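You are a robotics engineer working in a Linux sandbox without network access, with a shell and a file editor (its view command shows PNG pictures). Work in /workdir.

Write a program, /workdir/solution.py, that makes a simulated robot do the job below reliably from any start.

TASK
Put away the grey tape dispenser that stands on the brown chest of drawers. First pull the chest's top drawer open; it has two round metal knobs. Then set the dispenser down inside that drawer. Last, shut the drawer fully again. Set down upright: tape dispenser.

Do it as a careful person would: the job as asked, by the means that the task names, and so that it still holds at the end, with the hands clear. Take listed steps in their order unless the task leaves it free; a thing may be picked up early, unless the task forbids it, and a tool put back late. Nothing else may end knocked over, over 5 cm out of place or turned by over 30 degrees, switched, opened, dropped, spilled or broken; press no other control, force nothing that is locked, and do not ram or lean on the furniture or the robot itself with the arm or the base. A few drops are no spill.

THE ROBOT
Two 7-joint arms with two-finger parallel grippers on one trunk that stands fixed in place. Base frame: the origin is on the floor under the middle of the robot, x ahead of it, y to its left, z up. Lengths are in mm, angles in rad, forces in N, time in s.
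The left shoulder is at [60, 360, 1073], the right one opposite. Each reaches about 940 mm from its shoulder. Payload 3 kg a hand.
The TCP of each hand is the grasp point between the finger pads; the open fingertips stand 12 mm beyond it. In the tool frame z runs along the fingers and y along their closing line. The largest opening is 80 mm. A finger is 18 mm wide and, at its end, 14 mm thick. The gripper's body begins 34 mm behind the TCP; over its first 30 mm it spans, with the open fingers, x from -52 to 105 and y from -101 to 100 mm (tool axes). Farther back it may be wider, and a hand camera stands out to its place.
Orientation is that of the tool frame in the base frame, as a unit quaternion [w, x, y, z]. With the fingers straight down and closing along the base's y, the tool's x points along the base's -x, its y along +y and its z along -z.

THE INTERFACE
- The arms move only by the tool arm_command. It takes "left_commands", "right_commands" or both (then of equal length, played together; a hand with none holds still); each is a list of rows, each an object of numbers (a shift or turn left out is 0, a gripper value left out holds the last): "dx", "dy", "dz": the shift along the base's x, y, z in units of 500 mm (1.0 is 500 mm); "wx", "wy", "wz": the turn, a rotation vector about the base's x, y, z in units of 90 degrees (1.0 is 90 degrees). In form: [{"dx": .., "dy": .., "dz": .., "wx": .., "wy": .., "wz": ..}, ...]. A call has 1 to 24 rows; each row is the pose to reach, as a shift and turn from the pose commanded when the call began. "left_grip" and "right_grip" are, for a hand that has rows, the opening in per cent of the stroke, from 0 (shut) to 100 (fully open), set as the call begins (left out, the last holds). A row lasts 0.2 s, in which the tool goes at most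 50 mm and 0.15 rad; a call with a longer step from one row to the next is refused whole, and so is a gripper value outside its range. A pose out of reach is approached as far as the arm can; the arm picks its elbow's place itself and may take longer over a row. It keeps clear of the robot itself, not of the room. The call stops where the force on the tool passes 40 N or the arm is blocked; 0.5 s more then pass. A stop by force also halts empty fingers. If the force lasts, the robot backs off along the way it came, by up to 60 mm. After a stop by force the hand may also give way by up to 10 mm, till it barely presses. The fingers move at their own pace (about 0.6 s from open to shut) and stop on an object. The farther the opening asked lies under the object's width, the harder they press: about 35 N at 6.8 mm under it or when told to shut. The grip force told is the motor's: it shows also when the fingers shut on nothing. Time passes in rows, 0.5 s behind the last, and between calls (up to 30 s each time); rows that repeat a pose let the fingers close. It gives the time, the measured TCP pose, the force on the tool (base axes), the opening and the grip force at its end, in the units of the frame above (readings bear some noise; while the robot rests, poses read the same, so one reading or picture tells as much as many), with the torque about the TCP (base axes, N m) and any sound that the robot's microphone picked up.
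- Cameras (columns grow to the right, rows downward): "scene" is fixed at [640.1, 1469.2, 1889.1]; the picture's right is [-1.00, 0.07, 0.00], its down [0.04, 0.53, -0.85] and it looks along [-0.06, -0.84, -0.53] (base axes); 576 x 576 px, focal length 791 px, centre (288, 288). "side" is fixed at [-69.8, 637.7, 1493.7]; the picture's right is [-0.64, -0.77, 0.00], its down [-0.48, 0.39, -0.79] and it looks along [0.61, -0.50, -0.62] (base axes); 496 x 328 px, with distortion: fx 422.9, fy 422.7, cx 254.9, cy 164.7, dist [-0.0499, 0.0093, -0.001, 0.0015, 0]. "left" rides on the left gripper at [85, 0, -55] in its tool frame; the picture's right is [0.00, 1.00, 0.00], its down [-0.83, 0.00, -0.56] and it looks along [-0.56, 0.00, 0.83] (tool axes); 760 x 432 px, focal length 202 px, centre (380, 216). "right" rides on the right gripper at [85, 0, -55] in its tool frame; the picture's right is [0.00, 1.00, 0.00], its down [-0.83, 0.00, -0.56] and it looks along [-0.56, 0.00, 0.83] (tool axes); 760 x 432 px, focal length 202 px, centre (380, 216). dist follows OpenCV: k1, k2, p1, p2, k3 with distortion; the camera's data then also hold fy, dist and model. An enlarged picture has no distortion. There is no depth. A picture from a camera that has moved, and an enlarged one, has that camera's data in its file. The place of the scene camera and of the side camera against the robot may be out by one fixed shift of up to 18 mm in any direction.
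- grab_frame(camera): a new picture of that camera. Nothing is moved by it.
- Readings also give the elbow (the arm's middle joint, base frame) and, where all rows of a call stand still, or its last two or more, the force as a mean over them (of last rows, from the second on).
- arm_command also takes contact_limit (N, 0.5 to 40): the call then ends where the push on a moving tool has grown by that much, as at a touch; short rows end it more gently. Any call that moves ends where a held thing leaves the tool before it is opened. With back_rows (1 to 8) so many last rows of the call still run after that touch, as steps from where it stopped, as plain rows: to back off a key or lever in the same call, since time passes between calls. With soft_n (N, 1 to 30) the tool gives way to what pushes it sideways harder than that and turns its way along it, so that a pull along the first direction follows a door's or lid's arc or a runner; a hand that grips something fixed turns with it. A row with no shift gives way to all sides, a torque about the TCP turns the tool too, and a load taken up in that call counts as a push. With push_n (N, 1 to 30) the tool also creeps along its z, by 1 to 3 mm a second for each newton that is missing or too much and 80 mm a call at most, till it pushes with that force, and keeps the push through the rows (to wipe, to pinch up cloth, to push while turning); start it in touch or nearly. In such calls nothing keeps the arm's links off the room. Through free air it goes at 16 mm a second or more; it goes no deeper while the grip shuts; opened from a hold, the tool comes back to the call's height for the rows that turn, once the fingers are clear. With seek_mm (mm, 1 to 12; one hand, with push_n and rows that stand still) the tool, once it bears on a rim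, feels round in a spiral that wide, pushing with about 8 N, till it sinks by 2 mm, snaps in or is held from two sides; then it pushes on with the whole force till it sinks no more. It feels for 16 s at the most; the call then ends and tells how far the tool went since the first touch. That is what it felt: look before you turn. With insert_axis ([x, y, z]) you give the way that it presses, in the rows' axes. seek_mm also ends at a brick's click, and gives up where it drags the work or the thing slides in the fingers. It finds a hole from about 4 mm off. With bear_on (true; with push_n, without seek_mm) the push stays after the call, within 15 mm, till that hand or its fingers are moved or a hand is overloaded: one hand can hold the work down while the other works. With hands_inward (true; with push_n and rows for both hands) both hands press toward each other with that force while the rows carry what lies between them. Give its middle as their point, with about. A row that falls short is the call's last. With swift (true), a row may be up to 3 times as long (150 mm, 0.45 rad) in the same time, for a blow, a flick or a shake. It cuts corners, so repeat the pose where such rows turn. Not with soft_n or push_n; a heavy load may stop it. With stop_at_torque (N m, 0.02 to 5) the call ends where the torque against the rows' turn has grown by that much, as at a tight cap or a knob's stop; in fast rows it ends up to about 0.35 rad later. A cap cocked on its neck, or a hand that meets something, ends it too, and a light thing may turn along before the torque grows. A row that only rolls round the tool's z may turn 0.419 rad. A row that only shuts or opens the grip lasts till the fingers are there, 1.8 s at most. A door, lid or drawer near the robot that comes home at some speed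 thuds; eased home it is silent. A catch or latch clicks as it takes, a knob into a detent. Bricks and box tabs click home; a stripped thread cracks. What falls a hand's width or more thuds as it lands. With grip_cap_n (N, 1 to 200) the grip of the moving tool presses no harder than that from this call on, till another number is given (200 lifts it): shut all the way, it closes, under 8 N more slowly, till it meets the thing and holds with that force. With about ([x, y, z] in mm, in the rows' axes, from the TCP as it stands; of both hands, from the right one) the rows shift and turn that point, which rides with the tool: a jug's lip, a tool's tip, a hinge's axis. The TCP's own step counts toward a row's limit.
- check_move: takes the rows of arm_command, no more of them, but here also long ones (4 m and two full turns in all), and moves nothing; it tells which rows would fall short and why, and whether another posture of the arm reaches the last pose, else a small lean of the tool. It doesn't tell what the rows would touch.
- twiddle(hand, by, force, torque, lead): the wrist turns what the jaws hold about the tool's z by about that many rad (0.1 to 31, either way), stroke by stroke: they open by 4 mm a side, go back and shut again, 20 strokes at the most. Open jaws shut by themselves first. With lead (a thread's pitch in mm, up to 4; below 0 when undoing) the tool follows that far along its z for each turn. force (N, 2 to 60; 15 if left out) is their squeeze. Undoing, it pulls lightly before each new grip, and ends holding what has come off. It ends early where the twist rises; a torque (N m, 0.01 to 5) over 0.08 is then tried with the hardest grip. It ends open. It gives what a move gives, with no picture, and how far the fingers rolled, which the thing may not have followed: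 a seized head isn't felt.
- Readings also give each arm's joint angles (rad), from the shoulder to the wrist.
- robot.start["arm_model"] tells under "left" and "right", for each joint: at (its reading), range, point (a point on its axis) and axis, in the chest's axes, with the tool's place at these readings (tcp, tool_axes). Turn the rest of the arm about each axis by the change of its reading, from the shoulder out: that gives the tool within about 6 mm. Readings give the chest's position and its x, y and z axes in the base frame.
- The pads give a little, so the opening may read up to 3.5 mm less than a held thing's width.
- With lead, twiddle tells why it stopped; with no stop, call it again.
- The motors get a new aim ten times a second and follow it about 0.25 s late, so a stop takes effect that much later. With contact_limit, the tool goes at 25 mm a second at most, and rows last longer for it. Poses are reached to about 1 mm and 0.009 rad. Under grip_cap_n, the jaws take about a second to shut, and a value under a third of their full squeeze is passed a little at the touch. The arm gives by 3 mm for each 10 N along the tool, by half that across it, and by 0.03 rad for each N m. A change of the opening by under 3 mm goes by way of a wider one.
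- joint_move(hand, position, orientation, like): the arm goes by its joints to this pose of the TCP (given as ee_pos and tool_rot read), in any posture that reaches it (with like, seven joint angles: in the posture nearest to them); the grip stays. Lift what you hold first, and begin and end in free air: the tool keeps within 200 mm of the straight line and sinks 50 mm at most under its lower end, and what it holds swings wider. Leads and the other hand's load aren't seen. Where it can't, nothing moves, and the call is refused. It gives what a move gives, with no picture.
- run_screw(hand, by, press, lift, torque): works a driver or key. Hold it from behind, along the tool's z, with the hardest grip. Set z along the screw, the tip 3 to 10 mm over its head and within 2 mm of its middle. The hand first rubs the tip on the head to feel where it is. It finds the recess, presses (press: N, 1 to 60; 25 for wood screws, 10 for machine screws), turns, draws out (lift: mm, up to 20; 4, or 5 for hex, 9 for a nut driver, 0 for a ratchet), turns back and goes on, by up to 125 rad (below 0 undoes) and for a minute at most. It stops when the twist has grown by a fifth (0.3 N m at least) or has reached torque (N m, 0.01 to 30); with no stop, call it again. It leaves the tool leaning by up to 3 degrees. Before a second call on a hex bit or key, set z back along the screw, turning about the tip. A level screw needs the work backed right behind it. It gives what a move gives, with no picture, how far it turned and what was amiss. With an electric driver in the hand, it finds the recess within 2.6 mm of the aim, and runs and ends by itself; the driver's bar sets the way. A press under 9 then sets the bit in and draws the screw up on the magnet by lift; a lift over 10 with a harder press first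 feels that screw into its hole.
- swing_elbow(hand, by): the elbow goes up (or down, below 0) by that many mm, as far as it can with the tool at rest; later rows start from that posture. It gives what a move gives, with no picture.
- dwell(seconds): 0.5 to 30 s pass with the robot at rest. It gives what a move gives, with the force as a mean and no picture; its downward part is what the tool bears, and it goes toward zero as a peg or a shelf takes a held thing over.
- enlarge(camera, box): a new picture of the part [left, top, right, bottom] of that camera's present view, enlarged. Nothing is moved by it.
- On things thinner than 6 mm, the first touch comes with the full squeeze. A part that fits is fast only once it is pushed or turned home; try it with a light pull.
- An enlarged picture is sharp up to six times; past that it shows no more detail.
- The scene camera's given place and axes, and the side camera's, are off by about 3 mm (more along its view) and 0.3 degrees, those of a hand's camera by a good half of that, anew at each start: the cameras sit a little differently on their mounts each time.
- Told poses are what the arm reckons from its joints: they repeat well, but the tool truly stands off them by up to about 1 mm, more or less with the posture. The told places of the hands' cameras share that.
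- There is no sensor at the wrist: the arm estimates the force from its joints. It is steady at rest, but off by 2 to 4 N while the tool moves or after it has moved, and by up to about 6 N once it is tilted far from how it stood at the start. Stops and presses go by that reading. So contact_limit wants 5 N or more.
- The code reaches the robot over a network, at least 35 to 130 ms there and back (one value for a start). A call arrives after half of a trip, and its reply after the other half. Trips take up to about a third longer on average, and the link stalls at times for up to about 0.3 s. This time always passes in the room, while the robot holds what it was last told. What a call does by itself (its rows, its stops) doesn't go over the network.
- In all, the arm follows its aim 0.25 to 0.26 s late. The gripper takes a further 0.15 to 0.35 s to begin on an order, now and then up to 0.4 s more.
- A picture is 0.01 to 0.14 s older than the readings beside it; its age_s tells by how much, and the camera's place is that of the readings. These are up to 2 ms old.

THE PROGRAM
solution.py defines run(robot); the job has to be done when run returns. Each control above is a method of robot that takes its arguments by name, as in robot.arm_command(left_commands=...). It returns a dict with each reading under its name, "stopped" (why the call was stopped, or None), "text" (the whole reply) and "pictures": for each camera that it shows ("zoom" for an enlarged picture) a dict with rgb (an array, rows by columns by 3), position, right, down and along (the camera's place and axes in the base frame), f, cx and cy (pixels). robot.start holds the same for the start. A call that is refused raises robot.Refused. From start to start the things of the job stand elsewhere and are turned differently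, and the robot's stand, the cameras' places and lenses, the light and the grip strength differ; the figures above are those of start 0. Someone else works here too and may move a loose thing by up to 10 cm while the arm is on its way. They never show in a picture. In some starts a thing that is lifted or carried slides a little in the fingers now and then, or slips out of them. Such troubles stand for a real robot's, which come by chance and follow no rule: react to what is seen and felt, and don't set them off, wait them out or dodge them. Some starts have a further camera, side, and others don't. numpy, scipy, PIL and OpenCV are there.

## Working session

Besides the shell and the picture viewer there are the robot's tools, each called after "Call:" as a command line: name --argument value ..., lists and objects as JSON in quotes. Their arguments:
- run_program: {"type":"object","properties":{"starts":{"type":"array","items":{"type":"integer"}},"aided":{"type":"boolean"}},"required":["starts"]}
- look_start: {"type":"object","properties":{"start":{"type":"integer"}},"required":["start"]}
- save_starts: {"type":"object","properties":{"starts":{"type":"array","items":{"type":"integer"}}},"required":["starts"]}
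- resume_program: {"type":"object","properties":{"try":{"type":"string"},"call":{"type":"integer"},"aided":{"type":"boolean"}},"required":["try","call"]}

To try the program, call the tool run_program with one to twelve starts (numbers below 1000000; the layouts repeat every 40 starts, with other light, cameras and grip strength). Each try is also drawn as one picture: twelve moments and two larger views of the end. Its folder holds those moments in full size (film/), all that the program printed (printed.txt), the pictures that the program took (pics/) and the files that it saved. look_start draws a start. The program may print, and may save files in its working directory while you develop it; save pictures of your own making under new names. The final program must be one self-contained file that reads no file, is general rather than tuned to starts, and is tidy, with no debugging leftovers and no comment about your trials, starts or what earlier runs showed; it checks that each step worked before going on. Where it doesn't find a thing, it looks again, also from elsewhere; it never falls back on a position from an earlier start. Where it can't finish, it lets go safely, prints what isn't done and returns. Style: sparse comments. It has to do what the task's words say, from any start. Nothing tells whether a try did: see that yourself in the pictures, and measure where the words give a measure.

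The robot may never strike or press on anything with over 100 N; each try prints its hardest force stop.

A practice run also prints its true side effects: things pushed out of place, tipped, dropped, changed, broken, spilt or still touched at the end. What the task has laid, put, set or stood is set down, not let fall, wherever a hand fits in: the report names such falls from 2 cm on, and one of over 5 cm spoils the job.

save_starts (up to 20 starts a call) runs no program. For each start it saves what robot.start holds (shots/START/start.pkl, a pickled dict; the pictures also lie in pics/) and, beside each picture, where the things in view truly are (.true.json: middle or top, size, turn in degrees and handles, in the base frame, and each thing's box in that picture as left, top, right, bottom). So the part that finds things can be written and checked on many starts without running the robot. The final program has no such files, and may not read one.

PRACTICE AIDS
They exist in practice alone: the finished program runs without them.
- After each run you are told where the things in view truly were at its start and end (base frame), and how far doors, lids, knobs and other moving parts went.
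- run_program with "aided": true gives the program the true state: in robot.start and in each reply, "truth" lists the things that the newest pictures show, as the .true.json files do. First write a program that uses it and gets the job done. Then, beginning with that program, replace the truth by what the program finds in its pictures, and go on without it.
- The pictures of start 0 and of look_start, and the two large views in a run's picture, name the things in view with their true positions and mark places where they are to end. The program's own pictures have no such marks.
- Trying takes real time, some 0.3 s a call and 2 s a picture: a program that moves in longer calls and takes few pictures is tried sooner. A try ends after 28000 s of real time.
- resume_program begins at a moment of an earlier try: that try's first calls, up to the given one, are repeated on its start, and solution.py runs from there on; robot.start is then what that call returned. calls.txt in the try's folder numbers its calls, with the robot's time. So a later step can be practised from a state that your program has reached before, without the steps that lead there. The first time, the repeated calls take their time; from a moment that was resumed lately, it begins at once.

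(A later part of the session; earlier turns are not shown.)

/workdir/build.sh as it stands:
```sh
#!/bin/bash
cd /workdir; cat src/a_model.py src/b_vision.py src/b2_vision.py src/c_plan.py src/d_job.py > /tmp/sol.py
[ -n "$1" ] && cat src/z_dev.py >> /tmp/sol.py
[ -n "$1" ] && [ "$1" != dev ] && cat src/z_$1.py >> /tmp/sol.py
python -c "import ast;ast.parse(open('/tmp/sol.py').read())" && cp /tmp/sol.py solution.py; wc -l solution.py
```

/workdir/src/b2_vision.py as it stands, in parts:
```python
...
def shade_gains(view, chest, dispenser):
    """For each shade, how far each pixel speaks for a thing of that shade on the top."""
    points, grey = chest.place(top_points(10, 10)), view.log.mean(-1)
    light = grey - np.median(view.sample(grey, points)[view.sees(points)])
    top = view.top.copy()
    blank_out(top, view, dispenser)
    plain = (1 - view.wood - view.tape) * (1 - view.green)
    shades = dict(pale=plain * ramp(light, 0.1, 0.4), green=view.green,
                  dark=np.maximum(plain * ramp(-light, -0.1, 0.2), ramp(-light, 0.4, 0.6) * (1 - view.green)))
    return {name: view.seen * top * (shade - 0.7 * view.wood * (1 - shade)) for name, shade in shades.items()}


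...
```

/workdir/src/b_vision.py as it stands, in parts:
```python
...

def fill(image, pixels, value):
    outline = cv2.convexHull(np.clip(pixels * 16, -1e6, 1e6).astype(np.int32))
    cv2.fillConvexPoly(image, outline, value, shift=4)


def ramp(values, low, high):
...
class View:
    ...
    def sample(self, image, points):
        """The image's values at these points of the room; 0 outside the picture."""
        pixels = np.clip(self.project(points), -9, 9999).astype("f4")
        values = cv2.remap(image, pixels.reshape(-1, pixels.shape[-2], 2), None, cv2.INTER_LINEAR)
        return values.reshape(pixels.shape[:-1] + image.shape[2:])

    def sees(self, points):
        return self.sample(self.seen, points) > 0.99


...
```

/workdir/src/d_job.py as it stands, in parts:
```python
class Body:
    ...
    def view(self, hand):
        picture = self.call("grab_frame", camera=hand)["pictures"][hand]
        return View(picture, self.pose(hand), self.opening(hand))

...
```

```bash
cd /workdir && cat src/z_dev.py src/z_drop.py src/z_res.py; cat mkres.py b2.sh; cat tlie3.py; ls runs
```

```text
# ---- development only
import pickle as _pk, time as _tm
np.set_printoptions(suppress=True, linewidth=220, precision=1)
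_LOG = []
import builtins as _b
_F = []
def print(*a):
    if not _F: _F.append(open('log.txt', 'w'))
    _b.print(*a, file=_F[0], flush=True)
    if str(a[0]).startswith(('Trying', 'Stopped', 'The disp')): _b.print(' '.join(map(str, a))[:110])
_TRUTH = {}
_call = Body.call
def _c(self, control, **a):
    try:
        r = _call(self, control, **a)
    except Failure as f:
        print('   !!', f); raise
    for t in r.get('truth') or []: _TRUTH[t['name']] = t
    h = a.get('hand') or a.get('camera') or ('left' if 'left_commands' in a else 'right')
    if control == 'grab_frame':
        _LOG.append(dict(hand=h, picture=dict(r['pictures'][h]), p=self.pose(h).p, R=self.pose(h).R, opening=self.opening(h), truth=r.get('truth'), clock=self.state['clock']))
        t = [t for t in r.get('truth') or [] if t['name'] == 'tape dispenser']
        print('  %.1f view#%d %s' % (self.state['clock'], len(_LOG) - 1, h), *[(x['centre'], x['yaw'], x['tilt'], x['foot_top_z']) for x in t])
    else:
        extra = {k: v for k, v in a.items() if k.endswith('grip') or k in ('contact_limit', 'push_n')}
        print('  %.1f %s %s' % (r['clock'], control[:5], h[0]), self.pose(h).p, 'F', self.force(h), 'op', self.opening(h), 'T%s' % _TRUTH.get('tape dispenser', {}).get('tilt'), 'q', self.joints(h), np.round(a['like'], 1) if 'like' in a else '', extra or '', r['stopped'] or '', 'SHORT' if 'short' in r['text'] or 'reach' in r['text'] else '')
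        if r['stopped'] or 'heard' in r['text']: print('     TEXT', [l for l in r['text'].split('\n') if not l.startswith(('left', 'right', 'chest', 'clock'))])
    return r
Body.call = _c
def _show(v):
    if isinstance(v, Pose): return '<%s %.1f>' % (v.p, v.heading)
    if isinstance(v, (tuple, list)) and not isinstance(v, Grip): return '(' + ', '.join(_show(x) for x in v[:7]) + ')'
    if isinstance(v, np.ndarray): return str(np.round(v, 2).tolist())
    if isinstance(v, float): return '%.2f' % v
    return str(v)[:70]
def _wrap(owner, name, first=False):
    f = owner[name] if isinstance(owner, dict) else getattr(owner, name)
    def g(*a, **k):
        t = _tm.process_time(); r = f(*a, **k)
        print('*', name, _show((len(r), r[0]) if first and r else r), '%.1fs' % (_tm.process_time() - t)); return r
    if isinstance(owner, dict): owner[name] = g
    else: setattr(owner, name, g)
for _n in ('find_chest', 'spot_knob', 'fit_dispenser', 'find_dispenser'): _wrap(globals(), _n)
for _n in ('knob_options', 'carry_options', 'slide_options', 'righting_options'): _wrap(Planner, _n, True)
for _n in ('pass_knob',): _wrap(Job, _n)
_ti = Things.__init__
def _t(self, views, chest, *a):
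    _ti(self, views, chest, *a); o = '* things'
    for sh, (pose, fit) in self.fits.items():
        t = _TRUTH.get(dict(pale='mug', dark='hole punch', green='folded cleaning cloth')[sh])
        if t:
            e = nudged(Pose([*t['centre'][:2], 880], turn(UP, t['yaw'])), (-19 * (sh == 'pale'), 0, 0)).inverse() @ pose
            o += ' | %s err %s %.0f fit %.2f' % (sh, e.p[:2], e.heading if sh != 'green' else (e.heading + 45) % 90 - 45, fit)
        else: o += ' | %s at %s fit %.2f' % (sh, chest.local(pose.p)[:2], fit)
    print(o)
Things.__init__ = _t
_init = Job.__init__
def _i(self, robot):
    _init(self, robot); globals()['_JOB'] = self
Job.__init__ = _i
_run = run
def run(robot):
    try:
        _run(robot)
    finally:
        P = _JOB.planner
        _pk.dump(dict(log=_LOG, wood=_JOB.wood, chest=P and (P.chest.p, P.chest.R)), open('log.pkl', 'wb'))


# ---- practice harness: opens the fingers over the top's edge
_bring = Job.bring
_RNG = np.random.default_rng(int(_tm.time() * 1000) % 100000)
_DROPS = [5]
def _b2(self, hand, way, end):
    if _DROPS[0] <= 0: return _bring(self, hand, way, end)
    _DROPS[0] -= 1
    C = self.planner.chest
    t = _TRUTH['tape dispenser']; D = Pose([*t['centre'][:2], t['foot_top_z'][0]], turn(UP, t['yaw']))
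    G = D.inverse() @ self.pose(hand)
    D = raised(D, TOP_Z + 45)
    self.move(hand, D @ G, 18)
    if self.holds(hand):
        goal = raised(end @ G.inverse(), TOP_Z + 45)
        if C.local(D.p)[0] > 0: D = Pose(D.toward(goal, 0.6).p, D.toward(goal, 0.6).R)
        reach = (C.local(D.place(corners((-75, -29, 0), (75, 29, 0))))[:, 0].max() - C.local(D.p)[0])
        part = _RNG.uniform(0, 1)
        D = D + C.R[:, 0] * (TOP_FRONT - part * reach - C.local(D.p)[0])
        self.move(hand, D @ G, 25)
        self.grip(hand, 100); self.call('dwell', seconds=1.0)
        self.let_go(hand); self.look(hand)
        t = _TRUTH['tape dispenser']
        print('Trying DROP hd %.0f part %.2f of %.0f ->' % ((C.inverse() @ D).heading, part, reach), np.round(C.local(t['centre'])), 'tilt', t['tilt'], t['foot_top_z'], 'yaw %.0f' % (t['yaw'] - C.heading))
        if t['tilt'] > 15 and _STOP:
            self.survey_views = [self.look_from((30 - self.planner.pull / 2, y, 1190), (60, 0.7 * y, 880)) for y in (-170, 250)]
            over = C.local(t['centre']); self.look_from((over[0] - 50, over[1] + 30, 1210), over + (20, 30, 0))
            raise SystemExit
    raise Failure('dropped')
_STOP = True
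Job.bring = _b2
Job.shut_drawer = lambda self: None
_run2 = run
def run(robot):
    try: _run2(robot)
    except SystemExit: pass

_S = {116.5: ({'left': {'at': [0.02426, -0.2878, 0.08081, 2.15391, 0.02426, 1.27496, 0.09425], 'range': [[-2.86234, 2.86234], [-1.72788, 1.72788], [-2.86234, 2.86234], [0.10472, 3.03687], [-2.86234, 2.86234], [-0.57596, 3.12414], [-3.64774, 2.07694]], 'point': [[60.0, 360.0, 0.0], [60.0, 360.0, 0.0], [-29.7, 362.2, 303.0], [49.0, 353.6, 326.3], [438.4, 314.6, 293.1], [438.4, 314.6, 293.1], [526.0, 306.3, 186.1]], 'axis': [[0.0, 0.0, -1.0], [0.0242, 0.9997, 0.0], [0.2837, -0.0069, -0.9589], [0.1016, 0.9946, 0.0229], [-0.9522, 0.0905, 0.2919], [0.0945, 0.9955, -0.0004], [0.0004, 0.0003, 1.0]], 'slides': [False, False, False, False, False, False, False], 'tcp': [525.9, 306.2, 86.1], 'tool_axes': [[-1.0, 0.0004, 0.0004], [0.0004, 1.0, -0.0003], [-0.0004, -0.0003, -1.0]]}, 'right': {'at': [0.20857, -0.18919, 0.11484, 2.03872, 0.02251, 1.29119, 0.31538], 'range': [[-2.86234, 2.86234], [-1.72788, 1.72788], [-2.86234, 2.86234], [0.10472, 3.03687], [-2.86234, 2.86234], [-0.57596, 3.12414], [-3.64774, 2.07694]], 'point': [[60.0, -360.0, 0.0], [60.0, -360.0, 0.0], [1.9, -372.3, 310.4], [78.7, -346.4, 325.8], [450.6, -223.2, 298.9], [450.6, -223.2, 298.9], [534.2, -195.9, 191.9]], 'axis': [[0.0, 0.0, 1.0], [-0.207, 0.9783, 0.0], [-0.184, -0.0389, 0.9822], [-0.3158, 0.9486, -0.0216], [0.9137, 0.2979, -0.2763], [-0.31, 0.9507, 0.0001], [-0.0003, 0.0, -1.0]], 'slides': [False, False, False, False, False, False, False], 'tcp': [534.2, -195.9, 91.9], 'tool_axes': [[-1.0, 0.0001, 0.0003], [0.0001, 1.0, 0.0], [-0.0003, 0.0, -1.0]]}}, [0.0, -0.0, 1073.0], [764.6067142726064, -9.619566595383588, 0.0], [[0.7075159809320563, -0.7066973445016973, 0.0], [0.7066973445016972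, 0.7075159809320561, 0.0], [0.0, 0.0, 1.0000000000000002]], 301.22748878546923, {'left': [0.29401007294654846, 0.00843459740281105], 'right': [0.38675010204315186, 0.018415704369544983]}), 101.9: ({'left': {'at': [0.13299, 0.00192, 0.07487, 1.87064, -0.00035, 1.26868, 0.20839], 'range': [[-2.86234, 2.86234], [-1.72788, 1.72788], [-2.86234, 2.86234], [0.10472, 3.03687], [-2.86234, 2.86234], [-0.57596, 3.12414], [-3.64774, 2.07694]], 'point': [[60.0, 360.0, 0.0], [60.0, 360.0, 0.0], [60.6, 359.9, 316.0], [141.3, 342.9, 315.8], [524.1, 262.1, 280.5], [524.1, 262.1, 280.5], [610.2, 244.0, 173.5]], 'axis': [[0.0, 0.0, -1.0], [0.1327, 0.9912, 0.0], [-0.0019, 0.0002, -1.0], [0.2065, 0.9785, -0.0001], [-0.9342, 0.1972, 0.2972], [0.2066, 0.9784, 0.0002], [-0.0003, -0.0002, 1.0]], 'slides': [False, False, False, False, False, False, False], 'tcp': [610.2, 244.0, 73.5], 'tool_axes': [[-1.0, -0.0003, -0.0003], [-0.0003, 1.0, 0.0002], [0.0003, 0.0002, -1.0]]}, 'right': {'at': [0.09966, -0.37664, 0.08849, 2.47261, 0.03735, 1.04458, 0.16458], 'range': [[-2.86234, 2.86234], [-1.72788, 1.72788], [-2.86234, 2.86234], [0.10472, 3.03687], [-2.86234, 2.86234], [-0.57596, 3.12414], [-3.64774, 2.07694]], 'point': [[60.0, -360.0, 0.0], [60.0, -360.0, 0.0], [-55.7, -371.6, 293.8], [19.6, -356.7, 324.1], [387.6, -293.0, 202.5], [387.6, -293.0, 202.5], [474.5, -278.7, 95.5]], 'axis': [[0.0, 0.0, 1.0], [-0.0995, 0.995, 0.0], [-0.3661, -0.0366, 0.9299], [-0.1809, 0.983, -0.0325], [0.8533, 0.1404, -0.5022], [-0.1625, 0.9867, -0.0002], [0.0001, -0.0002, -1.0]], 'slides': [False, False, False, False, False, False, False], 'tcp': [474.5, -278.7, -4.5], 'tool_axes': [[-1.0, 0.0014, -0.0001], [0.0014, 1.0, -0.0002], [0.0001, -0.0002, -1.0]]}}, [0.1, 0.3, 1072.8], [585.0621291631094, -199.02685988702657,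 0.0], [[0.9999925942213397, -0.003848571485000403, 0.0], [0.0038485714850004034, 0.9999925942213397, 0.0], [0.0, 0.0, 0.9999999999999999]], 299.0, {'left': [0.33045196533203125, 0.03633242845535278], 'right': [0.2507317364215851, 0.03624015301465988]}), 108.3: ({'left': {'at': [0.0672, 0.02758, 0.06894, 1.98217, -0.00227, 1.13202, 0.13701], 'range': [[-2.86234, 2.86234], [-1.72788, 1.72788], [-2.86234, 2.86234], [0.10472, 3.03687], [-2.86234, 2.86234], [-0.57596, 3.12414], [-3.64774, 2.07694]], 'point': [[60.0, 360.0, 0.0], [60.0, 360.0, 0.0], [68.7, 359.4, 315.9], [150.4, 348.2, 313.6], [529.5, 296.1, 225.1], [529.5, 296.1, 225.1], [616.7, 284.1, 118.1]], 'axis': [[0.0, 0.0, -1.0], [0.0671, 0.9977, 0.0], [-0.0276, 0.0019, -0.9996], [0.1357, 0.9907, -0.0019], [-0.8967, 0.1237, 0.425], [0.1367, 0.9906, 0.0001], [0.0002, -0.0002, 1.0]], 'slides': [False, False, False, False, False, False, False], 'tcp': [616.6, 284.1, 18.1], 'tool_axes': [[-1.0, 0.0002, 0.0002], [0.0002, 1.0, 0.0002], [-0.0002, 0.0002, -1.0]]}, 'right': {'at': [0.17418, -0.18972, 0.11572, 2.16403, 0.02374, 1.16693, 0.2796], 'range': [[-2.86234, 2.86234], [-1.72788, 1.72788], [-2.86234, 2.86234], [0.10472, 3.03687], [-2.86234, 2.86234], [-0.57596, 3.12414], [-3.64774, 2.07694]], 'point': [[60.0, -360.0, 0.0], [60.0, -360.0, 0.0], [1.3, -370.3, 310.3], [78.9, -347.0, 325.8], [449.0, -239.1, 250.4], [449.0, -239.1, 250.4], [533.5, -214.9, 143.3]], 'axis': [[0.0, 0.0, 1.0], [-0.1733, 0.9849, 0.0], [-0.1857, -0.0327, 0.9821], [-0.2839, 0.9586, -0.0218], [0.8838, 0.2528, -0.3938], [-0.275, 0.9615, 0.0], [-0.0008, -0.0002, -1.0]], 'slides': [False, False, False, False, False, False, False], 'tcp': [533.4, -215.0, 43.3], 'tool_axes': [[-1.0, 0.001, 0.0008], [0.001, 1.0, -0.0002], [-0.0008, -0.0002, -1.0]]}}, [0.0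, 0.2, 1073.2], [838.8166929097772, -82.98221851720146, 0.0], [[0.7068495325007944, -0.7073639363180798, 0.0], [0.7073639363180799, 0.7068495325007945, 0.0], [0.0, 0.0, 1.0]], 296.27858511880333, {'left': [0.2992051839828491, 0.0719633400440216], 'right': [0.30433177947998047, 0.05942429602146149]}), 133.0: ({'left': {'at': [0.28658, -0.21625, 0.1124, 2.05774, 0.02478, 1.29835, 0.38991], 'range': [[-2.86234, 2.86234], [-1.72788, 1.72788], [-2.86234, 2.86234], [0.10472, 3.03687], [-2.86234, 2.86234], [-0.57596, 3.12414], [-3.64774, 2.07694]], 'point': [[60.0, 360.0, 0.0], [60.0, 360.0, 0.0], [-5.0, 379.2, 308.6], [69.2, 347.7, 326.2], [431.0, 196.8, 302.5], [431.0, 196.8, 302.5], [512.5, 163.4, 195.5]], 'axis': [[0.0, 0.0, -1.0], [0.2827, 0.9592, 0.0], [0.2058, -0.0606, -0.9767], [0.386, 0.9222, 0.0241], [-0.891, 0.3659, 0.2687], [0.38, 0.925, 0.0002], [-0.0005, 0.0, 1.0]], 'slides': [False, False, False, False, False, False, False], 'tcp': [512.5, 163.4, 95.5], 'tool_axes': [[-1.0, -0.0002, -0.0005], [-0.0002, 1.0, 0.0], [0.0005, 0.0, -1.0]]}, 'right': {'at': [0.04328, -0.51295, 0.0754, 2.37033, 0.0384, 1.28264, 0.09809], 'range': [[-2.86234, 2.86234], [-1.72788, 1.72788], [-2.86234, 2.86234], [0.10472, 3.03687], [-2.86234, 2.86234], [-0.57596, 3.12414], [-3.64774, 2.07694]], 'point': [[60.0, -360.0, 0.0], [60.0, -360.0, 0.0], [-94.9, -366.7, 275.3], [-23.6, -357.4, 315.7], [365.8, -315.9, 285.8], [365.8, -315.9, 285.8], [453.4, -307.3, 178.9]], 'axis': [[0.0, 0.0, 1.0], [-0.0432, 0.9991, 0.0], [-0.4903, -0.0212, 0.8713], [-0.1087, 0.9934, -0.037], [0.9543, 0.0939, -0.2837], [-0.0979, 0.9952, -0.0002], [0.0005, -0.0001, -1.0]], 'slides': [False, False, False, False, False, False, False], 'tcp': [453.5, -307.3, 78.9], 'tool_axes': [[-1.0, -0.0001, -0.0005], [-0.0001, 1.0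, -0.0001], [0.0005, -0.0001, -1.0]]}}, [0.0, 0.1, 1073.0], [806.1334883445945, -115.03270841827326, 0.0], [[0.7060655093216276, -0.708146521947535, 0.0], [0.7081465219475349, 0.7060655093216276, 0.0], [0.0, 0.0, 1.0]], 299.8132752230961, {'left': [0.26009291410446167, 0.0214427150785923], 'right': [0.30941513180732727, 0.03551824018359184]})}
def run(robot):
    am, cp, p, R, pull, wood = _S[min(_S, key=lambda t: abs(t - robot.start['clock']))]
    robot.start.setdefault('arm_model', am); robot.start.setdefault('chest position', cp)
    job = Job(robot); job.call('dwell', seconds=0.5)
    job.planner = Planner(job.arms, Pose(p, R)); job.planner.pull = pull
    job.wood = wood; job.hold = ('right',)
    su = Job.stand_up; cnt = [0]
    def su2(self, *a):
        cnt[0] += 1
        if cnt[0] > 5: raise SystemExit
        su(self, *a)
    Job.stand_up = su2
    try: job.put_away()
    except (SystemExit, Failure): pass
    finally: _pk.dump(dict(log=_LOG, wood=job.wood, chest=(job.planner.chest.p, job.planner.chest.R)), open('log.pkl', 'wb'))
"""writes src/z_res.py: continue put_away from the end of these runs"""
import pickle,sys,re,numpy as np
J=lambda x: np.asarray(x).tolist(); S={}
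for run in sys.argv[1:]:
    n=int(run.split('start')[1]); d=pickle.load(open(f'runs/{run}/log.pkl','rb')); st=pickle.load(open(f'shots/{n%40}/start.pkl','rb'))
    am={h:{k:J(v) for k,v in m.items()} for h,m in st['arm_model'].items() if isinstance(m,dict)}
    last=open(f'runs/{run}/calls.txt').read().split('\n')[-2]; print(run,last)
    pull=[t for e in d['log'] for t in e['truth'] if t['name']=='top supply chest drawer']; pull=float(np.linalg.norm(np.array(pull[-1]['centre'])-pull[0]['centre']))
    S[float(last.split()[1])]=(am,J(st['chest position']),J(d['chest'][0]),J(d['chest'][1]),pull,{h:J(v) for h,v in d['wood'].items()})
open('src/z_res.py','w').write(f'''
_S = {S}
def run(robot):
    am, cp, p, R, pull, wood = _S[min(_S, key=lambda t: abs(t - robot.start['clock']))]
    robot.start.setdefault('arm_model', am); robot.start.setdefault('chest position', cp)
    job = Job(robot); job.call('dwell', seconds=0.5)
    job.planner = Planner(job.arms, Pose(p, R)); job.planner.pull = pull
    job.wood = wood; job.hold = ('right',)
    su = Job.stand_up; cnt = [0]
    def su2(self, *a):
        cnt[0] += 1
        if cnt[0] > 5: raise SystemExit
        su(self, *a)
    Job.stand_up = su2
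    try: job.put_away()
    except (SystemExit, Failure): pass
    finally: _pk.dump(dict(log=_LOG, wood=job.wood, chest=(job.planner.chest.p, job.planner.chest.R)), open('log.pkl', 'wb'))
''')
#!/bin/bash
# condensed log between first survey and shutting
for r in "$@"; do echo "== $r"; awk '/find_dispenser/{f=1} f' runs/$r/log.txt | awk '/^\* fit_dispenser/{h=$0; next} /find_dispenser/{h=""} {if(h!="")print h; h=""; print}' | grep -v "joint\|spot_knob\|pass_knob\|^\* things\|TEXT \[.stopped" | sed 's/ q \[[^]]*\]//; s/ hand): the force on the tool changed.*//; s/; the commanded pose.*//; s/\[[-0-9., ]*\], Grip/Grip/' | cut -c1-170; done
from th import *
out=[]
for run in sys.argv[1:]:
    d=pickle.load(open(f'runs/{run}/log.pkl','rb')); n=len(d['log']); d,C,vs=runviews(run,[n-3,n-2,n-1])
    t=[t for t in d['log'][n-1]['truth'] if t['name']=='tape dispenser'][0]
    P,fit=find_dispenser(vs,C,300); R=turn(UP,t['yaw']-P.heading)@P.R; P=Pose(np.array(t['centre'])-36*R[:,2],R); s=np.sign(P.R[2,1]); v=vs[-1]; row=[]
    for y in (29,9.5):
        g=grid(np.arange(85,-15,-0.33),np.arange(-90,90,0.33)); pts=np.dstack([g[...,1],np.full(g.shape[:2],y*s),g[...,0]])
        im=v.sample(v.rgb[...,::-1].copy(),P.place(pts)); px=lambda a:np.column_stack([(a[:,0]+90)/0.33,(85-a[:,1])/0.33]).astype(np.int32)
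        if y==29: cv2.polylines(im,[px(WALL)],True,(0,0,255),1)
        else:
            for r in (ROLL_RADIUS,16): cv2.polylines(im,[px(ROLL_AT+r*ring(40))],True,(255,0,0),1)
            cv2.polylines(im,[px(np.array([CUTTER,ROLL_AT+(-5,ROLL_RADIUS)]))],False,(255,0,0),1)
        row.append(im)
    out.append(np.hstack(row))
cv2.imwrite('pics/lying.png',np.vstack(out))
003_start8
004_start34
005_start17
006_start34
007_start2
008_start2
009_start2
010_start0
010_start1
010_start7
010_start9
011_start1
011_start15
011_start18
011_start22
011_start24
011_start26
012_start15
012_start18
012_start20
012_start22
012_start23
012_start27
012_start32
012_start35
013_start20
013_start3
013_start32
013_start35
013_start4
013_start5
014_start10
014_start11
014_start12
014_start13
014_start6
014_start8
015_start35
016_start8
017_start8
018_start8
019_start8
020_start8
021_start6
022_start11
023_start12
024_start13
```

```bash
cd /workdir && python - <<'E'
import re
p='src/b_vision.py'; s=open(p).read()
s=s.replace('''def fill(image, pixels, value):
    outline = cv2.convexHull(np.clip(pixels * 16, -1e6, 1e6).astype(np.int32))
    cv2.fillConvexPoly(image, outline, value, shift=4)
''','''def fill(image, pixels, value):
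    if len(pixels):
        outline = cv2.convexHull(np.clip(pixels * 16, -1e6, 1e6).astype(np.int32))
        cv2.fillConvexPoly(image, outline, value, shift=4)
''')
open(p,'w').write(s)
p='src/b2_vision.py'; s=open(p).read()
s=s.replace('''    light = grey - np.median(view.sample(grey, points)[view.sees(points)])
''','''    shown = view.sample(grey, points)[view.sees(points)]
    light = grey - np.median(shown if len(shown) else grey)
''')
open(p,'w').write(s)
E
./build.sh dev; cat th.py; cat runs/022_start11/log.txt | tail -20; cat runs/021_start6/log.txt | tail -12
```

```text
1263 solution.py
from tv import *
import pickle
def runviews(run, idx):
    d=pickle.load(open(f'runs/{run}/log.pkl','rb')); C=Pose(*d['chest']); vs=[]
    for i in idx:
        e=d['log'][i]; v=View(e['picture'],Pose(e['p'],e['R']),e['opening']); v.classify(*d['wood'][e['hand']],C); v.rgb=e['picture']['rgb']; vs.append(v)
    return d,C,vs
def hullpic(T,C,D,vs,name):
    h=(T.solid*np.arange(1,T.solid.shape[2]+1)).max(2)
    im=cv2.applyColorMap((h*255/T.solid.shape[2]).astype('u1'),cv2.COLORMAP_JET); im[h==0]=255
    im=cv2.resize(im,None,fx=5,fy=5,interpolation=cv2.INTER_NEAREST)
    px=lambda p:((C.local(p)[...,:2]-T.corner[:2])/T.CELL*5+2.5)[...,::-1]
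    cv2.polylines(im,[px(D.place([(-75,-29,0),(75,-29,0),(75,29,0),(-75,29,0)])).astype(np.int32)],True,(0,0,0),1)
    for v in vs: cv2.circle(im,tuple(px(v.origin).astype(int).tolist()),5,(255,0,255),2)
    im=im[::-1,::-1]
    rows=[]
    for v in vs:
        a=v.rgb[...,::-1]; b=(np.dstack([v.tape,v.wood,v.seen*0.3])*255).astype('u1'); rows.append(np.hstack([a,b]))
    out=np.vstack(rows); top=np.zeros((im.shape[0],out.shape[1],3),'u1'); top[:,:im.shape[1]]=im
    cv2.imwrite(name,np.vstack([top,out]))
if __name__=='__main__':
    run=sys.argv[1]; idx=list(map(int,sys.argv[2:]))
    d,C,vs=runviews(run,idx)
    D,fit=find_dispenser(vs,C,TOP_Z,(TOP_FRONT,-TOP_HALF),(TOP_BACK,TOP_HALF)); print(D.p,D.heading,fit)
    hullpic(Things(vs,C,D),C,D,vs,f'pics/hull_{run}.png')
* find_dispenser (<[437.9 -92.2 744. ] 36.4>, 0.65) 1.2s
  110.7 joint r [ 446.4  -62.2 1047.4] F [-1.8  1.3  0.1] op 79.9 T90 q [0.3 0.  0.3 2.1 0.2 1.4 0.5] [0.5 0.  0.1 2.1 0.2 1.4 0.5]   
  110.7 view#2 right ([459.0, -125.0, 744.0], 35.0, 90, [715.0, 773.0])
* fit_dispenser (<[963.5  27.3 880. ] 89.5>, 0.00) 0.4s
* fit_dispenser (<[964.2  28.5 880. ] -89.6>, 0.00) 0.1s
* fit_dispenser (<[ 438.6 -127.4  715. ] -4.3>, 0.23) 0.4s
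* fit_dispenser (<[ 438.6 -127.4  715. ] -4.3>, 0.24) 0.2s
* fit_dispenser (<[437.1 -90.2 744. ] -142.3>, 0.38) 0.4s
* fit_dispenser (<[437.4 -92.1 744. ] 36.6>, 0.63) 0.3s
* find_dispenser (<[437.4 -92.1 744. ] 36.6>, 0.63) 1.8s
* things | pale err [-6.6  2.1] -4 fit 0.46 | dark at [406.8 201.8] fit 0.43 | green err [-8.3  9.2] 6 fit 0.71
* righting_options (267, (11.03, left, [-0.15, 0.08, 1.05, 2.05, -0.07, 1.05, -2.21], False, [[1.0, -0.0, -0.0], [-0.0, -1.0, 0.0], [-0.0, 0.0, -1.0]])) 2.7s
  117.5 joint r [ 456.9 -301.  1177.1] F [ 0.4  0.8 -1.1] op 79.9 T90 q [ 0.1 -0.4  0.   2.2  0.   1.5  0.1] [ 0.1 -0.4  0.   2.2  0.   1.5  0.1]   
  119.0 joint r [ 329.7 -490.4 1250.3] F [ 0.7  2.3 -1. ] op 79.9 T90 q [-0.1 -0.8 -0.2  2.3 -0.2  1.6 -0.2] [-0.1 -0.8 -0.2  2.3 -0.2  1.6 -0.2]   
  121.3 joint l [ 489.   247.7 1171.4] F [ 0.3  0.1 -0.5] op 79.9 T90 q [-0.1 -0.4  0.4  2.2 -0.1  1.4 -1.2] [-0.1 -0.4  0.4  2.2 -0.1  1.4 -1.2]   
  123.3 joint l [ 414.1  -69.7 1060.1] F [ 1.2 -0.6 -0.3] op 79.9 T90 q [-0.   0.1  0.9  2.  -0.1  1.1 -2.2] [-0.2  0.1  1.1  2.1 -0.1  1.1 -2.2]   
  127.3 arm_c l [414.5 -69.2 844.4] F [ 1.1 -2.1  0.3] op 79.9 T90 q [ 0.1  0.5  0.7  2.2 -0.6  0.6 -1.9]    
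  127.3 view#3 left ([459.0, -125.0, 744.0], 35.0, 90, [715.0, 773.0])
  130.3 arm_c l [ 414.5  -69.5 1060.3] F [1.2 0.2 0.7] op 79.9 T90 q [-0.1  0.1  1.   2.  -0.1  1.1 -2.2]    
  131.1 arm_c l [ 414.3  -69.6 1060.2] F [1.1 0.1 0.9] op 79.9 T90 q [-0.1  0.1  1.   2.  -0.1  1.1 -2.2]  {'left_grip': 100}  
* fit_dispenser (<[ 649.3 -130.5  744. ] 159.8>, 0.47) 0.3s
* find_dispenser (<[ 599.8 -112.8  744. ] -19.3>, 0.71) 1.3s
  192.7 joint r [ 585.2  -85.3 1047.3] F [-1.  -0.8 -1. ] op 80.0 T90 q [ 0.4  0.4  0.1  1.6 -0.1  1.6 -0.2] [ 0.4  0.4  0.1  1.6 -0.1  1.6 -0.2]   
  192.7 view#17 right ([612.0, -79.0, 744.0], -19.0, 90, [715.0, 773.0])
* fit_dispenser (<[1157.9   44.8  880. ] 29.9>, 0.06) 0.3s
* fit_dispenser (<[1157.9   44.8  880. ] 29.9>, 0.06) 0.1s
* fit_dispenser (<[608.4 -64.3 715. ] -0.9>, 0.32) 0.4s
* fit_dispenser (<[608.4 -64.2 715. ] -0.9>, 0.32) 0.2s
* fit_dispenser (<[ 599.6 -112.8  744. ] -19.1>, 0.69) 0.5s
* fit_dispenser (<[ 598.3 -111.7  744. ] 161.1>, 0.37) 0.5s
* find_dispenser (<[ 599.6 -112.8  744. ] -19.1>, 0.69) 1.9s
* things | pale err [-2.   1.7] 1 fit 0.78 | dark at [339.6  66.4] fit 0.58 | green err [-7.4 11. ] 4 fit 0.63
```

Call:
run_program --starts '[6,8,10,11,12,13]' --aided true

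```text
start 6: the program ran to its end; ended at 271 s after 132 calls; force stops 0; side effects: none; picture: runs/025_start6/film.png
truly, at the start (base frame, mm): top supply chest drawer middle [888.0, 110.0, 749.0], slid to 0.0 (shut 0.0, open 343.0); tape dispenser middle [834.0, 74.0, 916.0], turned -23.0 degrees; mug middle [747.0, 239.0, 927.0], turned -115.0 degrees
truly, at the end (base frame, mm): top supply chest drawer middle [888.0, 110.0, 749.0], slid to -0.0 (shut 0.0, open 343.0); tape dispenser middle [918.0, 144.0, 751.0], turned 0.0 degrees; mug middle [747.0, 239.0, 927.0], turned -115.0 degrees; hole punch lever middle [961.0, 269.0, 938.0], turned to -0.0 degrees (shut 0.0, open 16.0); hole punch middle [954.0, 276.0, 899.0], turned 45.0 degrees
truly, parts that move: top supply chest drawer slides from 0 (shut) to 343 (open) mm: 0 at the start, 0 to 298.9 on the way, -0 at the end; hole punch lever turns from 0 (shut) to 16 (open) degrees: -0 at the start, -0 to -0 on the way, -0 at the end; second supply chest drawer slides from 0 (shut) to 343 (open) mm: 0 at the start, 0 to 0 on the way, 0 at the end
Trying again: the left hand stayed 122 mm from its goal (stopped in row 13 (left hand): the held thing left th
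Trying again: the left hand stayed 129 mm from its goal (stopped in row 11 (left hand): the held thing left th
The dispenser stands in the top drawer, and the drawer is shut.

start 8: the program ran to its end; ended at 178 s after 94 calls; force stops 0; side effects: none; picture: runs/025_start8/film.png
truly, at the start (base frame, mm): top supply chest drawer middle [805.0, -50.0, 749.0], slid to 0.0 (shut 0.0, open 343.0); tape dispenser middle [861.0, -65.0, 916.0], turned 178.0 degrees; folded cleaning cloth middle [877.0, -320.0, 890.0], turned -90.0 degrees; mug middle [797.0, 178.0, 927.0], turned -160.0 degrees; hole punch lever middle [970.0, 48.0, 938.0], turned to -0.0 degrees (shut 0.0, open 16.0)
truly, at the end (base frame, mm): top supply chest drawer middle [805.0, -50.0, 749.0], slid to 0.0 (shut 0.0, open 343.0); tape dispenser middle [848.0, 90.0, 751.0], turned 149.0 degrees; mug middle [797.0, 178.0, 927.0], turned -160.0 degrees; hole punch lever middle [970.0, 48.0, 938.0], turned to -0.0 degrees (shut 0.0, open 16.0); hole punch middle [970.0, 58.0, 899.0], turned 0.0 degrees
truly, parts that move: top supply chest drawer slides from 0 (shut) to 343 (open) mm: 0 at the start, 0 to 299.1 on the way, 0 at the end; hole punch lever turns from 0 (shut) to 16 (open) degrees: -0 at the start, -0 to -0 on the way, -0 at the end; second supply chest drawer slides from 0 (shut) to 343 (open) mm: 0 at the start, 0 to 0 on the way, 0 at the end
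Trying again: the dispenser is not where it should be
The dispenser stands in the top drawer, and the drawer is shut.

start 10: the program ran to its end; ended at 183 s after 94 calls; force stops 0; side effects: none; picture: runs/025_start10/film.png
truly, at the start (base frame, mm): top supply chest drawer middle [755.0, -100.0, 749.0], slid to 0.0 (shut 0.0, open 343.0); tape dispenser middle [760.0, -102.0, 916.0], turned 38.0 degrees; mug middle [776.0, 220.0, 927.0], turned -160.0 degrees; folded cleaning cloth middle [827.0, -370.0, 890.0], turned -90.0 degrees
truly, at the end (base frame, mm): top supply chest drawer middle [755.0, -100.0, 749.0], slid to 0.0 (shut 0.0, open 343.0); tape dispenser middle [753.0, -239.0, 751.0], turned 135.0 degrees; mug middle [776.0, 220.0, 927.0], turned -160.0 degrees; hole punch lever middle [949.0, 90.0, 938.0], turned to -0.0 degrees (shut 0.0, open 16.0); hole punch middle [949.0, 100.0, 899.0], turned 0.0 degrees
truly, parts that move: top supply chest drawer slides from 0 (shut) to 343 (open) mm: 0 at the start, 0 to 298.5 on the way, 0 at the end; hole punch lever turns from 0 (shut) to 16 (open) degrees: -0 at the start, -0 to -0 on the way, -0 at the end; second supply chest drawer slides from 0 (shut) to 343 (open) mm: 0 at the start, 0 to 0 on the way, 0 at the end
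Trying again: the dispenser is not where it should be
The dispenser stands in the top drawer, and the drawer is shut.

start 11: the program ran to its end; ended at 156 s after 84 calls; force stops 0; side effects: none; picture: runs/025_start11/film.png
truly, at the start (base frame, mm): top supply chest drawer middle [755.0, -200.0, 749.0], slid to 0.0 (shut 0.0, open 343.0); tape dispenser middle [918.0, -134.0, 916.0], turned -178.0 degrees; mug middle [818.0, 120.0, 927.0], turned -160.0 degrees; folded cleaning cloth middle [827.0, -470.0, 890.0], turned -90.0 degrees
truly, at the end (base frame, mm): top supply chest drawer middle [755.0, -200.0, 749.0], slid to -0.0 (shut 0.0, open 343.0); tape dispenser middle [811.0, -128.0, 751.0], turned 120.0 degrees; mug middle [818.0, 120.0, 927.0], turned -160.0 degrees
truly, parts that move: top supply chest drawer slides from 0 (shut) to 343 (open) mm: 0 at the start, 0 to 299.6 on the way, -0 at the end; hole punch lever turns from 0 (shut) to 16 (open) degrees: -0 at the start, -0 to -0 on the way, -0 at the end; second supply chest drawer slides from 0 (shut) to 343 (open) mm: 0 at the start, 0 to 0 on the way, 0 at the end
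The dispenser stands in the top drawer, and the drawer is shut.

start 12: the program ran to its end; ended at 143 s after 77 calls; force stops 0; side effects: none; picture: runs/025_start12/film.png
truly, at the start (base frame, mm): top supply chest drawer middle [958.0, 39.0, 749.0], slid to 0.0 (shut 0.0, open 343.0); tape dispenser middle [836.0, 35.0, 916.0], turned -133.0 degrees; mug middle [775.0, 211.0, 927.0], turned -115.0 degrees; hole punch lever middle [989.0, 241.0, 938.0], turned to -0.0 degrees (shut 0.0, open 16.0); hole punch middle [982.0, 249.0, 899.0], turned 45.0 degrees
truly, at the end (base frame, mm): top supply chest drawer middle [958.0, 39.0, 749.0], slid to 0.0 (shut 0.0, open 343.0); tape dispenser middle [833.0, 208.0, 751.0], turned -60.0 degrees; mug middle [775.0, 211.0, 927.0], turned -115.0 degrees; hole punch lever middle [989.0, 241.0, 938.0], turned to -0.0 degrees (shut 0.0, open 16.0); hole punch middle [982.0, 249.0, 899.0], turned 45.0 degrees
truly, parts that move: top supply chest drawer slides from 0 (shut) to 343 (open) mm: 0 at the start, 0 to 298.9 on the way, 0 at the end; hole punch lever turns from 0 (shut) to 16 (open) degrees: -0 at the start, -0 to -0 on the way, -0 at the end; second supply chest drawer slides from 0 (shut) to 343 (open) mm: 0 at the start, 0 to 0 on the way, 0 at the end
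The dispenser stands in the top drawer, and the drawer is shut.

start 13: the program ran to its end; ended at 147 s after 78 calls; force stops 0; side effects: none; picture: runs/025_start13/film.png
truly, at the start (base frame, mm): top supply chest drawer middle [923.0, 4.0, 749.0], slid to 0.0 (shut 0.0, open 343.0); tape dispenser middle [907.0, -13.0, 916.0], turned -160.0 degrees; mug middle [711.0, 204.0, 927.0], turned -115.0 degrees
truly, at the end (base frame, mm): top supply chest drawer middle [923.0, 4.0, 749.0], slid to 0.0 (shut 0.0, open 343.0); tape dispenser middle [909.0, -15.0, 751.0], turned 105.0 degrees; mug middle [711.0, 204.0, 927.0], turned -115.0 degrees; hole punch lever middle [925.0, 234.0, 938.0], turned to -0.0 degrees (shut 0.0, open 16.0); hole punch middle [918.0, 242.0, 899.0], turned 45.0 degrees
truly, parts that move: top supply chest drawer slides from 0 (shut) to 343 (open) mm: 0 at the start, 0 to 299.6 on the way, 0 at the end; hole punch lever turns from 0 (shut) to 16 (open) degrees: -0 at the start, -0 to -0 on the way, -0 at the end; second supply chest drawer slides from 0 (shut) to 343 (open) mm: 0 at the start, 0 to 0 on the way, 0 at the end
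The dispenser stands in the top drawer, and the drawer is shut.
```

View /workdir/runs/025_start6/film.png

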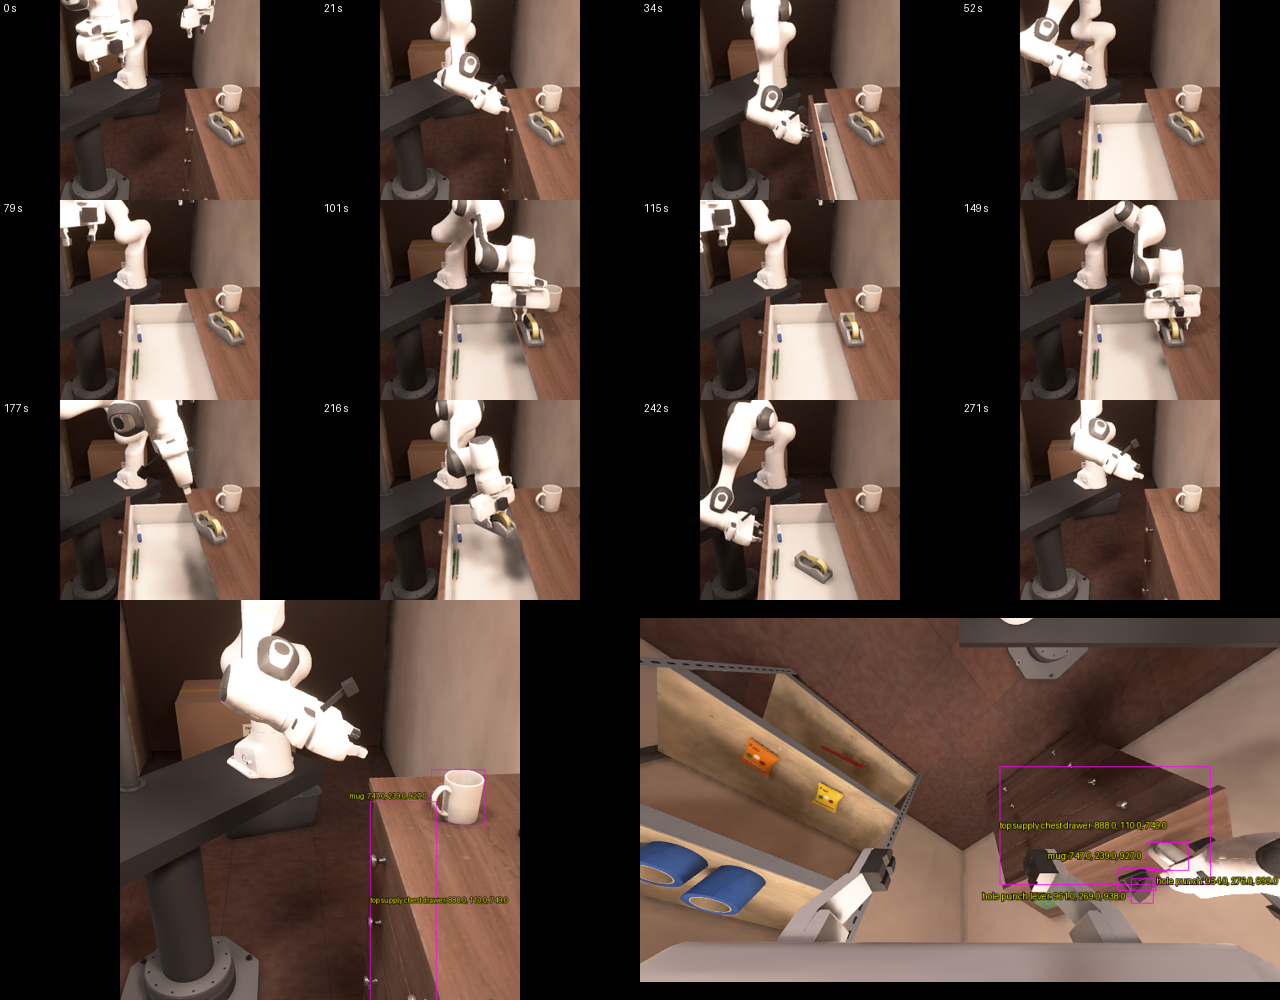

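```bash
cd /workdir && ./b2.sh 025_start6 | head -120
```

```text
== 025_start6
* find_dispenser (<[835.6  73.9 880. ] -22.1>, 0.75) 1.2s
  66.9 view#10 right ([834.0, 74.0, 916.0], -23.0, 0, [880.0, 952.0])
* find_dispenser (<[835.7  74.  880. ] -21.9>, 0.76) 1.6s
* carry_options (8, (4.77, left, Grip(lean=25, x=10, z=39, flipped=False, roll=0), <[685.3 -88.7 715. ] -89.9>, 45)) 7.7s
  86.2 view#11 left ([834.0, 74.0, 916.0], -23.0, 0, [880.0, 952.0])
* fit_dispenser (<[833.3  71.9 880. ] -23.1>, 0.64) 0.1s
  89.8 arm_c l [824.   75.4 975.5] F [ 0.1 -1.5  1. ] op 79.5 T0    
  89.8 view#12 left ([834.0, 74.0, 916.0], -23.0, 0, [880.0, 952.0])
* fit_dispenser (<[833.1  72.  880. ] -23.2>, 0.72) 0.1s
  93.2 arm_c l [840.9  68.6 922.8] F [-0.6 -1.2  1.3] op 79.5 T0  {'contact_limit': 10}  
  95.0 arm_c l [841.5  69.4 922.9] F [-0.6  1.   0.6] op 58.0 T0  {'left_grip': 0}  
  96.4 arm_c l [841.5  69.4 922.9] F [-0.2  1.1  1.2] op 57.9 T0  {'left_grip': 0}  
  97.8 arm_c l [841.2  68.2 966.2] F [ 1.1 -1.3 -5. ] op 57.9 T0    
  101.0 arm_c l [768.9  -8.2 966.9] F [0.5 1.7 0.7] op 0.0 T0   stopped in row 13 (left hand): the held thing left the tool
  102.6 arm_c l [769.   -7.8 966.8] F [1.1 1.6 1.3] op 80.0 T0  {'left_grip': 100}  
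  104.2 arm_c l [ 768.7   -8.3 1011.7] F [0.2 1.7 1.8] op 80.0 T0    
  105.8 arm_c l [ 724.7   15.3 1059.7] F [-0.1 -0.7  0.3] op 80.0 T0    
Trying again: the left hand stayed 122 mm from its goal (stopped in row 13 (left hand): the held thing left the tool
  108.6 view#13 left ([797.0, 34.0, 916.0], -44.0, 0, [880.0, 952.0])
  117.5 view#14 right ([797.0, 34.0, 916.0], -44.0, 0, [880.0, 952.0])
* find_dispenser (<[799.4  33.5 880. ] -43.2>, 0.71) 1.1s
  120.5 view#15 right ([797.0, 34.0, 916.0], -44.0, 0, [880.0, 952.0])
* find_dispenser (<[799.   33.2 880. ] -43.9>, 0.73) 1.7s
* carry_options (8, (4.74, left, Grip(lean=25, x=10, z=39, flipped=True, roll=0), <[603.3  27.3 715. ] 30.1>, 45)) 7.8s
  142.3 view#16 left ([797.0, 34.0, 916.0], -44.0, 0, [880.0, 952.0])
* fit_dispenser (<[798.   35.9 880. ] -43.3>, 0.83) 0.1s
  145.2 arm_c l [790.   43.6 977.1] F [ 0.8 -0.4  2.2] op 80.0 T0    
  145.2 view#17 left ([797.0, 34.0, 916.0], -44.0, 0, [880.0, 952.0])
* fit_dispenser (<[797.  36. 880.] -43.8>, 0.81) 0.2s
  148.8 arm_c l [803.5  29.5 922.1] F [0.7 0.  1.9] op 80.0 T0  {'contact_limit': 10}  
  150.9 arm_c l [803.3  29.2 922.3] F [-1.9 -0.9  1.8] op 58.0 T0  {'left_grip': 0}  
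  152.2 arm_c l [803.3  29.2 922.3] F [-2.5 -0.5  1.7] op 57.9 T0  {'left_grip': 0}  
  153.7 arm_c l [804.   30.8 964.9] F [ 1.1 -1.  -4.6] op 57.9 T2    
  156.3 arm_c l [739.8  31.1 966.8] F [-0.2 -0.3  1.9] op 0.0 T0   stopped in row 11 (left hand): the held thing left the tool
  157.8 arm_c l [740.2  30.9 967. ] F [ 1.7 -0.9  1.7] op 80.0 T0  {'left_grip': 100}  
  160.2 arm_c l [ 740.6   30.6 1011.1] F [ 0.8 -1.8  1.1] op 80.0 T0    
  161.7 arm_c l [ 695.6   52.3 1060. ] F [ 0.7 -0.8  0.7] op 80.0 T0    
Trying again: the left hand stayed 129 mm from its goal (stopped in row 11 (left hand): the held thing left the tool
  168.1 view#18 left ([787.0, 42.0, 916.0], -26.0, 0, [880.0, 952.0])
  176.9 view#19 right ([787.0, 42.0, 916.0], -26.0, 0, [880.0, 952.0])
* find_dispenser (<[788.2  42.2 880. ] -23.9>, 0.69) 1.1s
  179.8 view#20 right ([787.0, 42.0, 916.0], -26.0, 0, [880.0, 952.0])
* find_dispenser (<[788.3  41.4 880. ] -25.5>, 0.72) 1.6s
* carry_options (8, (3.58, left, Grip(lean=15, x=8, z=36, flipped=False, roll=0), <[706.8 -67.2 715. ] 0.1>, 45)) 8.1s
  200.8 view#21 left ([787.0, 42.0, 916.0], -26.0, 0, [880.0, 952.0])
* fit_dispenser (<[786.5  40.1 880. ] -26.0>, 0.74) 0.1s
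  204.3 arm_c l [782.9  42.1 977.8] F [ 0.7  0.5 -0.1] op 80.0 T0    
  204.3 view#22 left ([787.0, 42.0, 916.0], -26.0, 0, [880.0, 952.0])
* fit_dispenser (<[786.1  40.1 880. ] -26.1>, 0.76) 0.1s
  207.9 arm_c l [792.7  35.9 918.7] F [ 0.8 -1.5  0.4] op 80.0 T0  {'contact_limit': 10}  
  209.8 arm_c l [793.2  37.4 919.2] F [ 4.1  0.2 -0.2] op 58.0 T0  {'left_grip': 0}  
  211.1 arm_c l [793.1  37.4 919.2] F [3.  0.8 0.5] op 58.0 T0  {'left_grip': 0}  
  212.5 arm_c l [791.4  35.6 962.6] F [ 0.3 -0.9 -5.6] op 58.0 T0    
  215.6 arm_c l [714.4 -67.6 963.9] F [-0.2 -1.2 -5. ] op 58.0 T0    
  219.8 arm_c l [714.8 -66.6 774.7] F [-0.1 -1.6 -5.2] op 58.0 T0    
  223.3 arm_c l [713.6 -67.4 753.9] F [ 0.2 -1.  -3.4] op 58.0 T0  {'contact_limit': 12} stopped in row 14 (left
  224.3 arm_c l [713.9 -67.5 754.2] F [ 0.  -0.8  2.3] op 80.0 T0  {'left_grip': 100}  
  225.9 arm_c l [713.5 -67.2 799. ] F [ 0.  -2.1  1.2] op 80.0 T0    
  229.3 arm_c l [ 713.7  -66.8 1059.4] F [ 0.2 -2.  -0.3] op 80.0 T0    
  229.3 view#23 left ([706.0, -67.0, 751.0], 0.0, 0, [715.0, 787.0])
* fit_dispenser (<[705.  -69.4 715. ] 0.2>, 0.77) 0.0s
  233.3 view#24 left ([706.0, -67.0, 751.0], 0.0, 0, [715.0, 787.0])
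  236.9 arm_c l [399.9 -93.4 909.7] F [ 0.7 -3.4  2.4] op 80.0 T0    
  236.9 view#25 left ([706.0, -67.0, 751.0], 0.0, 0, [715.0, 787.0])
  239.2 arm_c l [399.5 -92.7 820.2] F [-0.3 -3.5  3.1] op 80.0 T0    
  239.2 view#26 left ([706.0, -67.0, 751.0], 0.0, 0, [715.0, 787.0])
  242.4 arm_c l [409.5 -81.1 770.6] F [-0.3 -5.   3. ] op 80.0 T0  {'contact_limit': 12}  
  245.0 arm_c l [410.5 -82.8 770.8] F [ 4.2 -9.6  2.3] op 34.4 T0  {'left_grip': 0}  
  246.4 arm_c l [410.5 -82.8 770.8] F [ 4.1 -9.6  2.4] op 34.3 T0  {'left_grip': 0}  
  249.2 arm_c l [474.3 -19.2 770.9] F [ -8.9 -14.9   2.8] op 34.3 T0    
  252.2 arm_c l [548.2  55.1 770.8] F [ -9.9 -13.3   1.4] op 34.3 T0    
  255.3 arm_c l [618.5 125.  770.8] F [ -9.7 -12.6   5. ] op 34.3 T0    
  256.1 arm_c l [618.9 125.4 770.8] F [ -8.6 -13.8   2.4] op 34.3 T0    
  256.9 arm_c l [620.4 126.9 770.8] F [ -8.8 -14.    2.5] op 34.3 T0    
  257.8 arm_c l [621.5 128.1 770.8] F [ -9.2 -13.8   2.9] op 34.3 T0    
     TEXT ['heard: click']
  258.6 arm_c l [622.4 128.6 770.7] F [-10.  -14.    2.8] op 34.3 T0    
  259.4 arm_c l [622.5 128.7 770.7] F [-12.  -13.9   5.5] op 34.3 T0    
  260.2 arm_c l [622.7 128.8 770.7] F [-12.3 -17.6   2. ] op 34.4 T0    
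  261.0 arm_c l [622.7 128.9 770.7] F [ -2.4 -13.8   2.2] op 34.3 T0    
  263.1 arm_c l [622.7 129.  770.7] F [-0.9 -5.   2.4] op 79.8 T0  {'left_grip': 100}  
  264.7 arm_c l [612.4 126.6 820.7] F [-0.2 -4.4  2.6] op 79.8 T0    
  265.5 arm_c l [609.6 120.3 820. ] F [-1.8 -3.8  1.7] op 79.8 T0    
  265.5 view#27 left ([918.0, 144.0, 751.0], 0.0, 0, [715.0, 787.0])
  267.9 arm_c l [610.8 120.6 910. ] F [-0.9 -2.2  2.4] op 79.8 T0    
  267.9 view#28 left ([918.0, 144.0, 751.0], 0.0, 0, [715.0, 787.0])
  271.2 arm_c l [ 589.8   98.7 1059.7] F [-0.1 -2.7  1.5] op 79.8 T0    
  271.2 view#29 left ([918.0, 144.0, 751.0], 0.0, 0, [715.0, 787.0])
The dispenser stands in the top drawer, and the drawer is shut.
```

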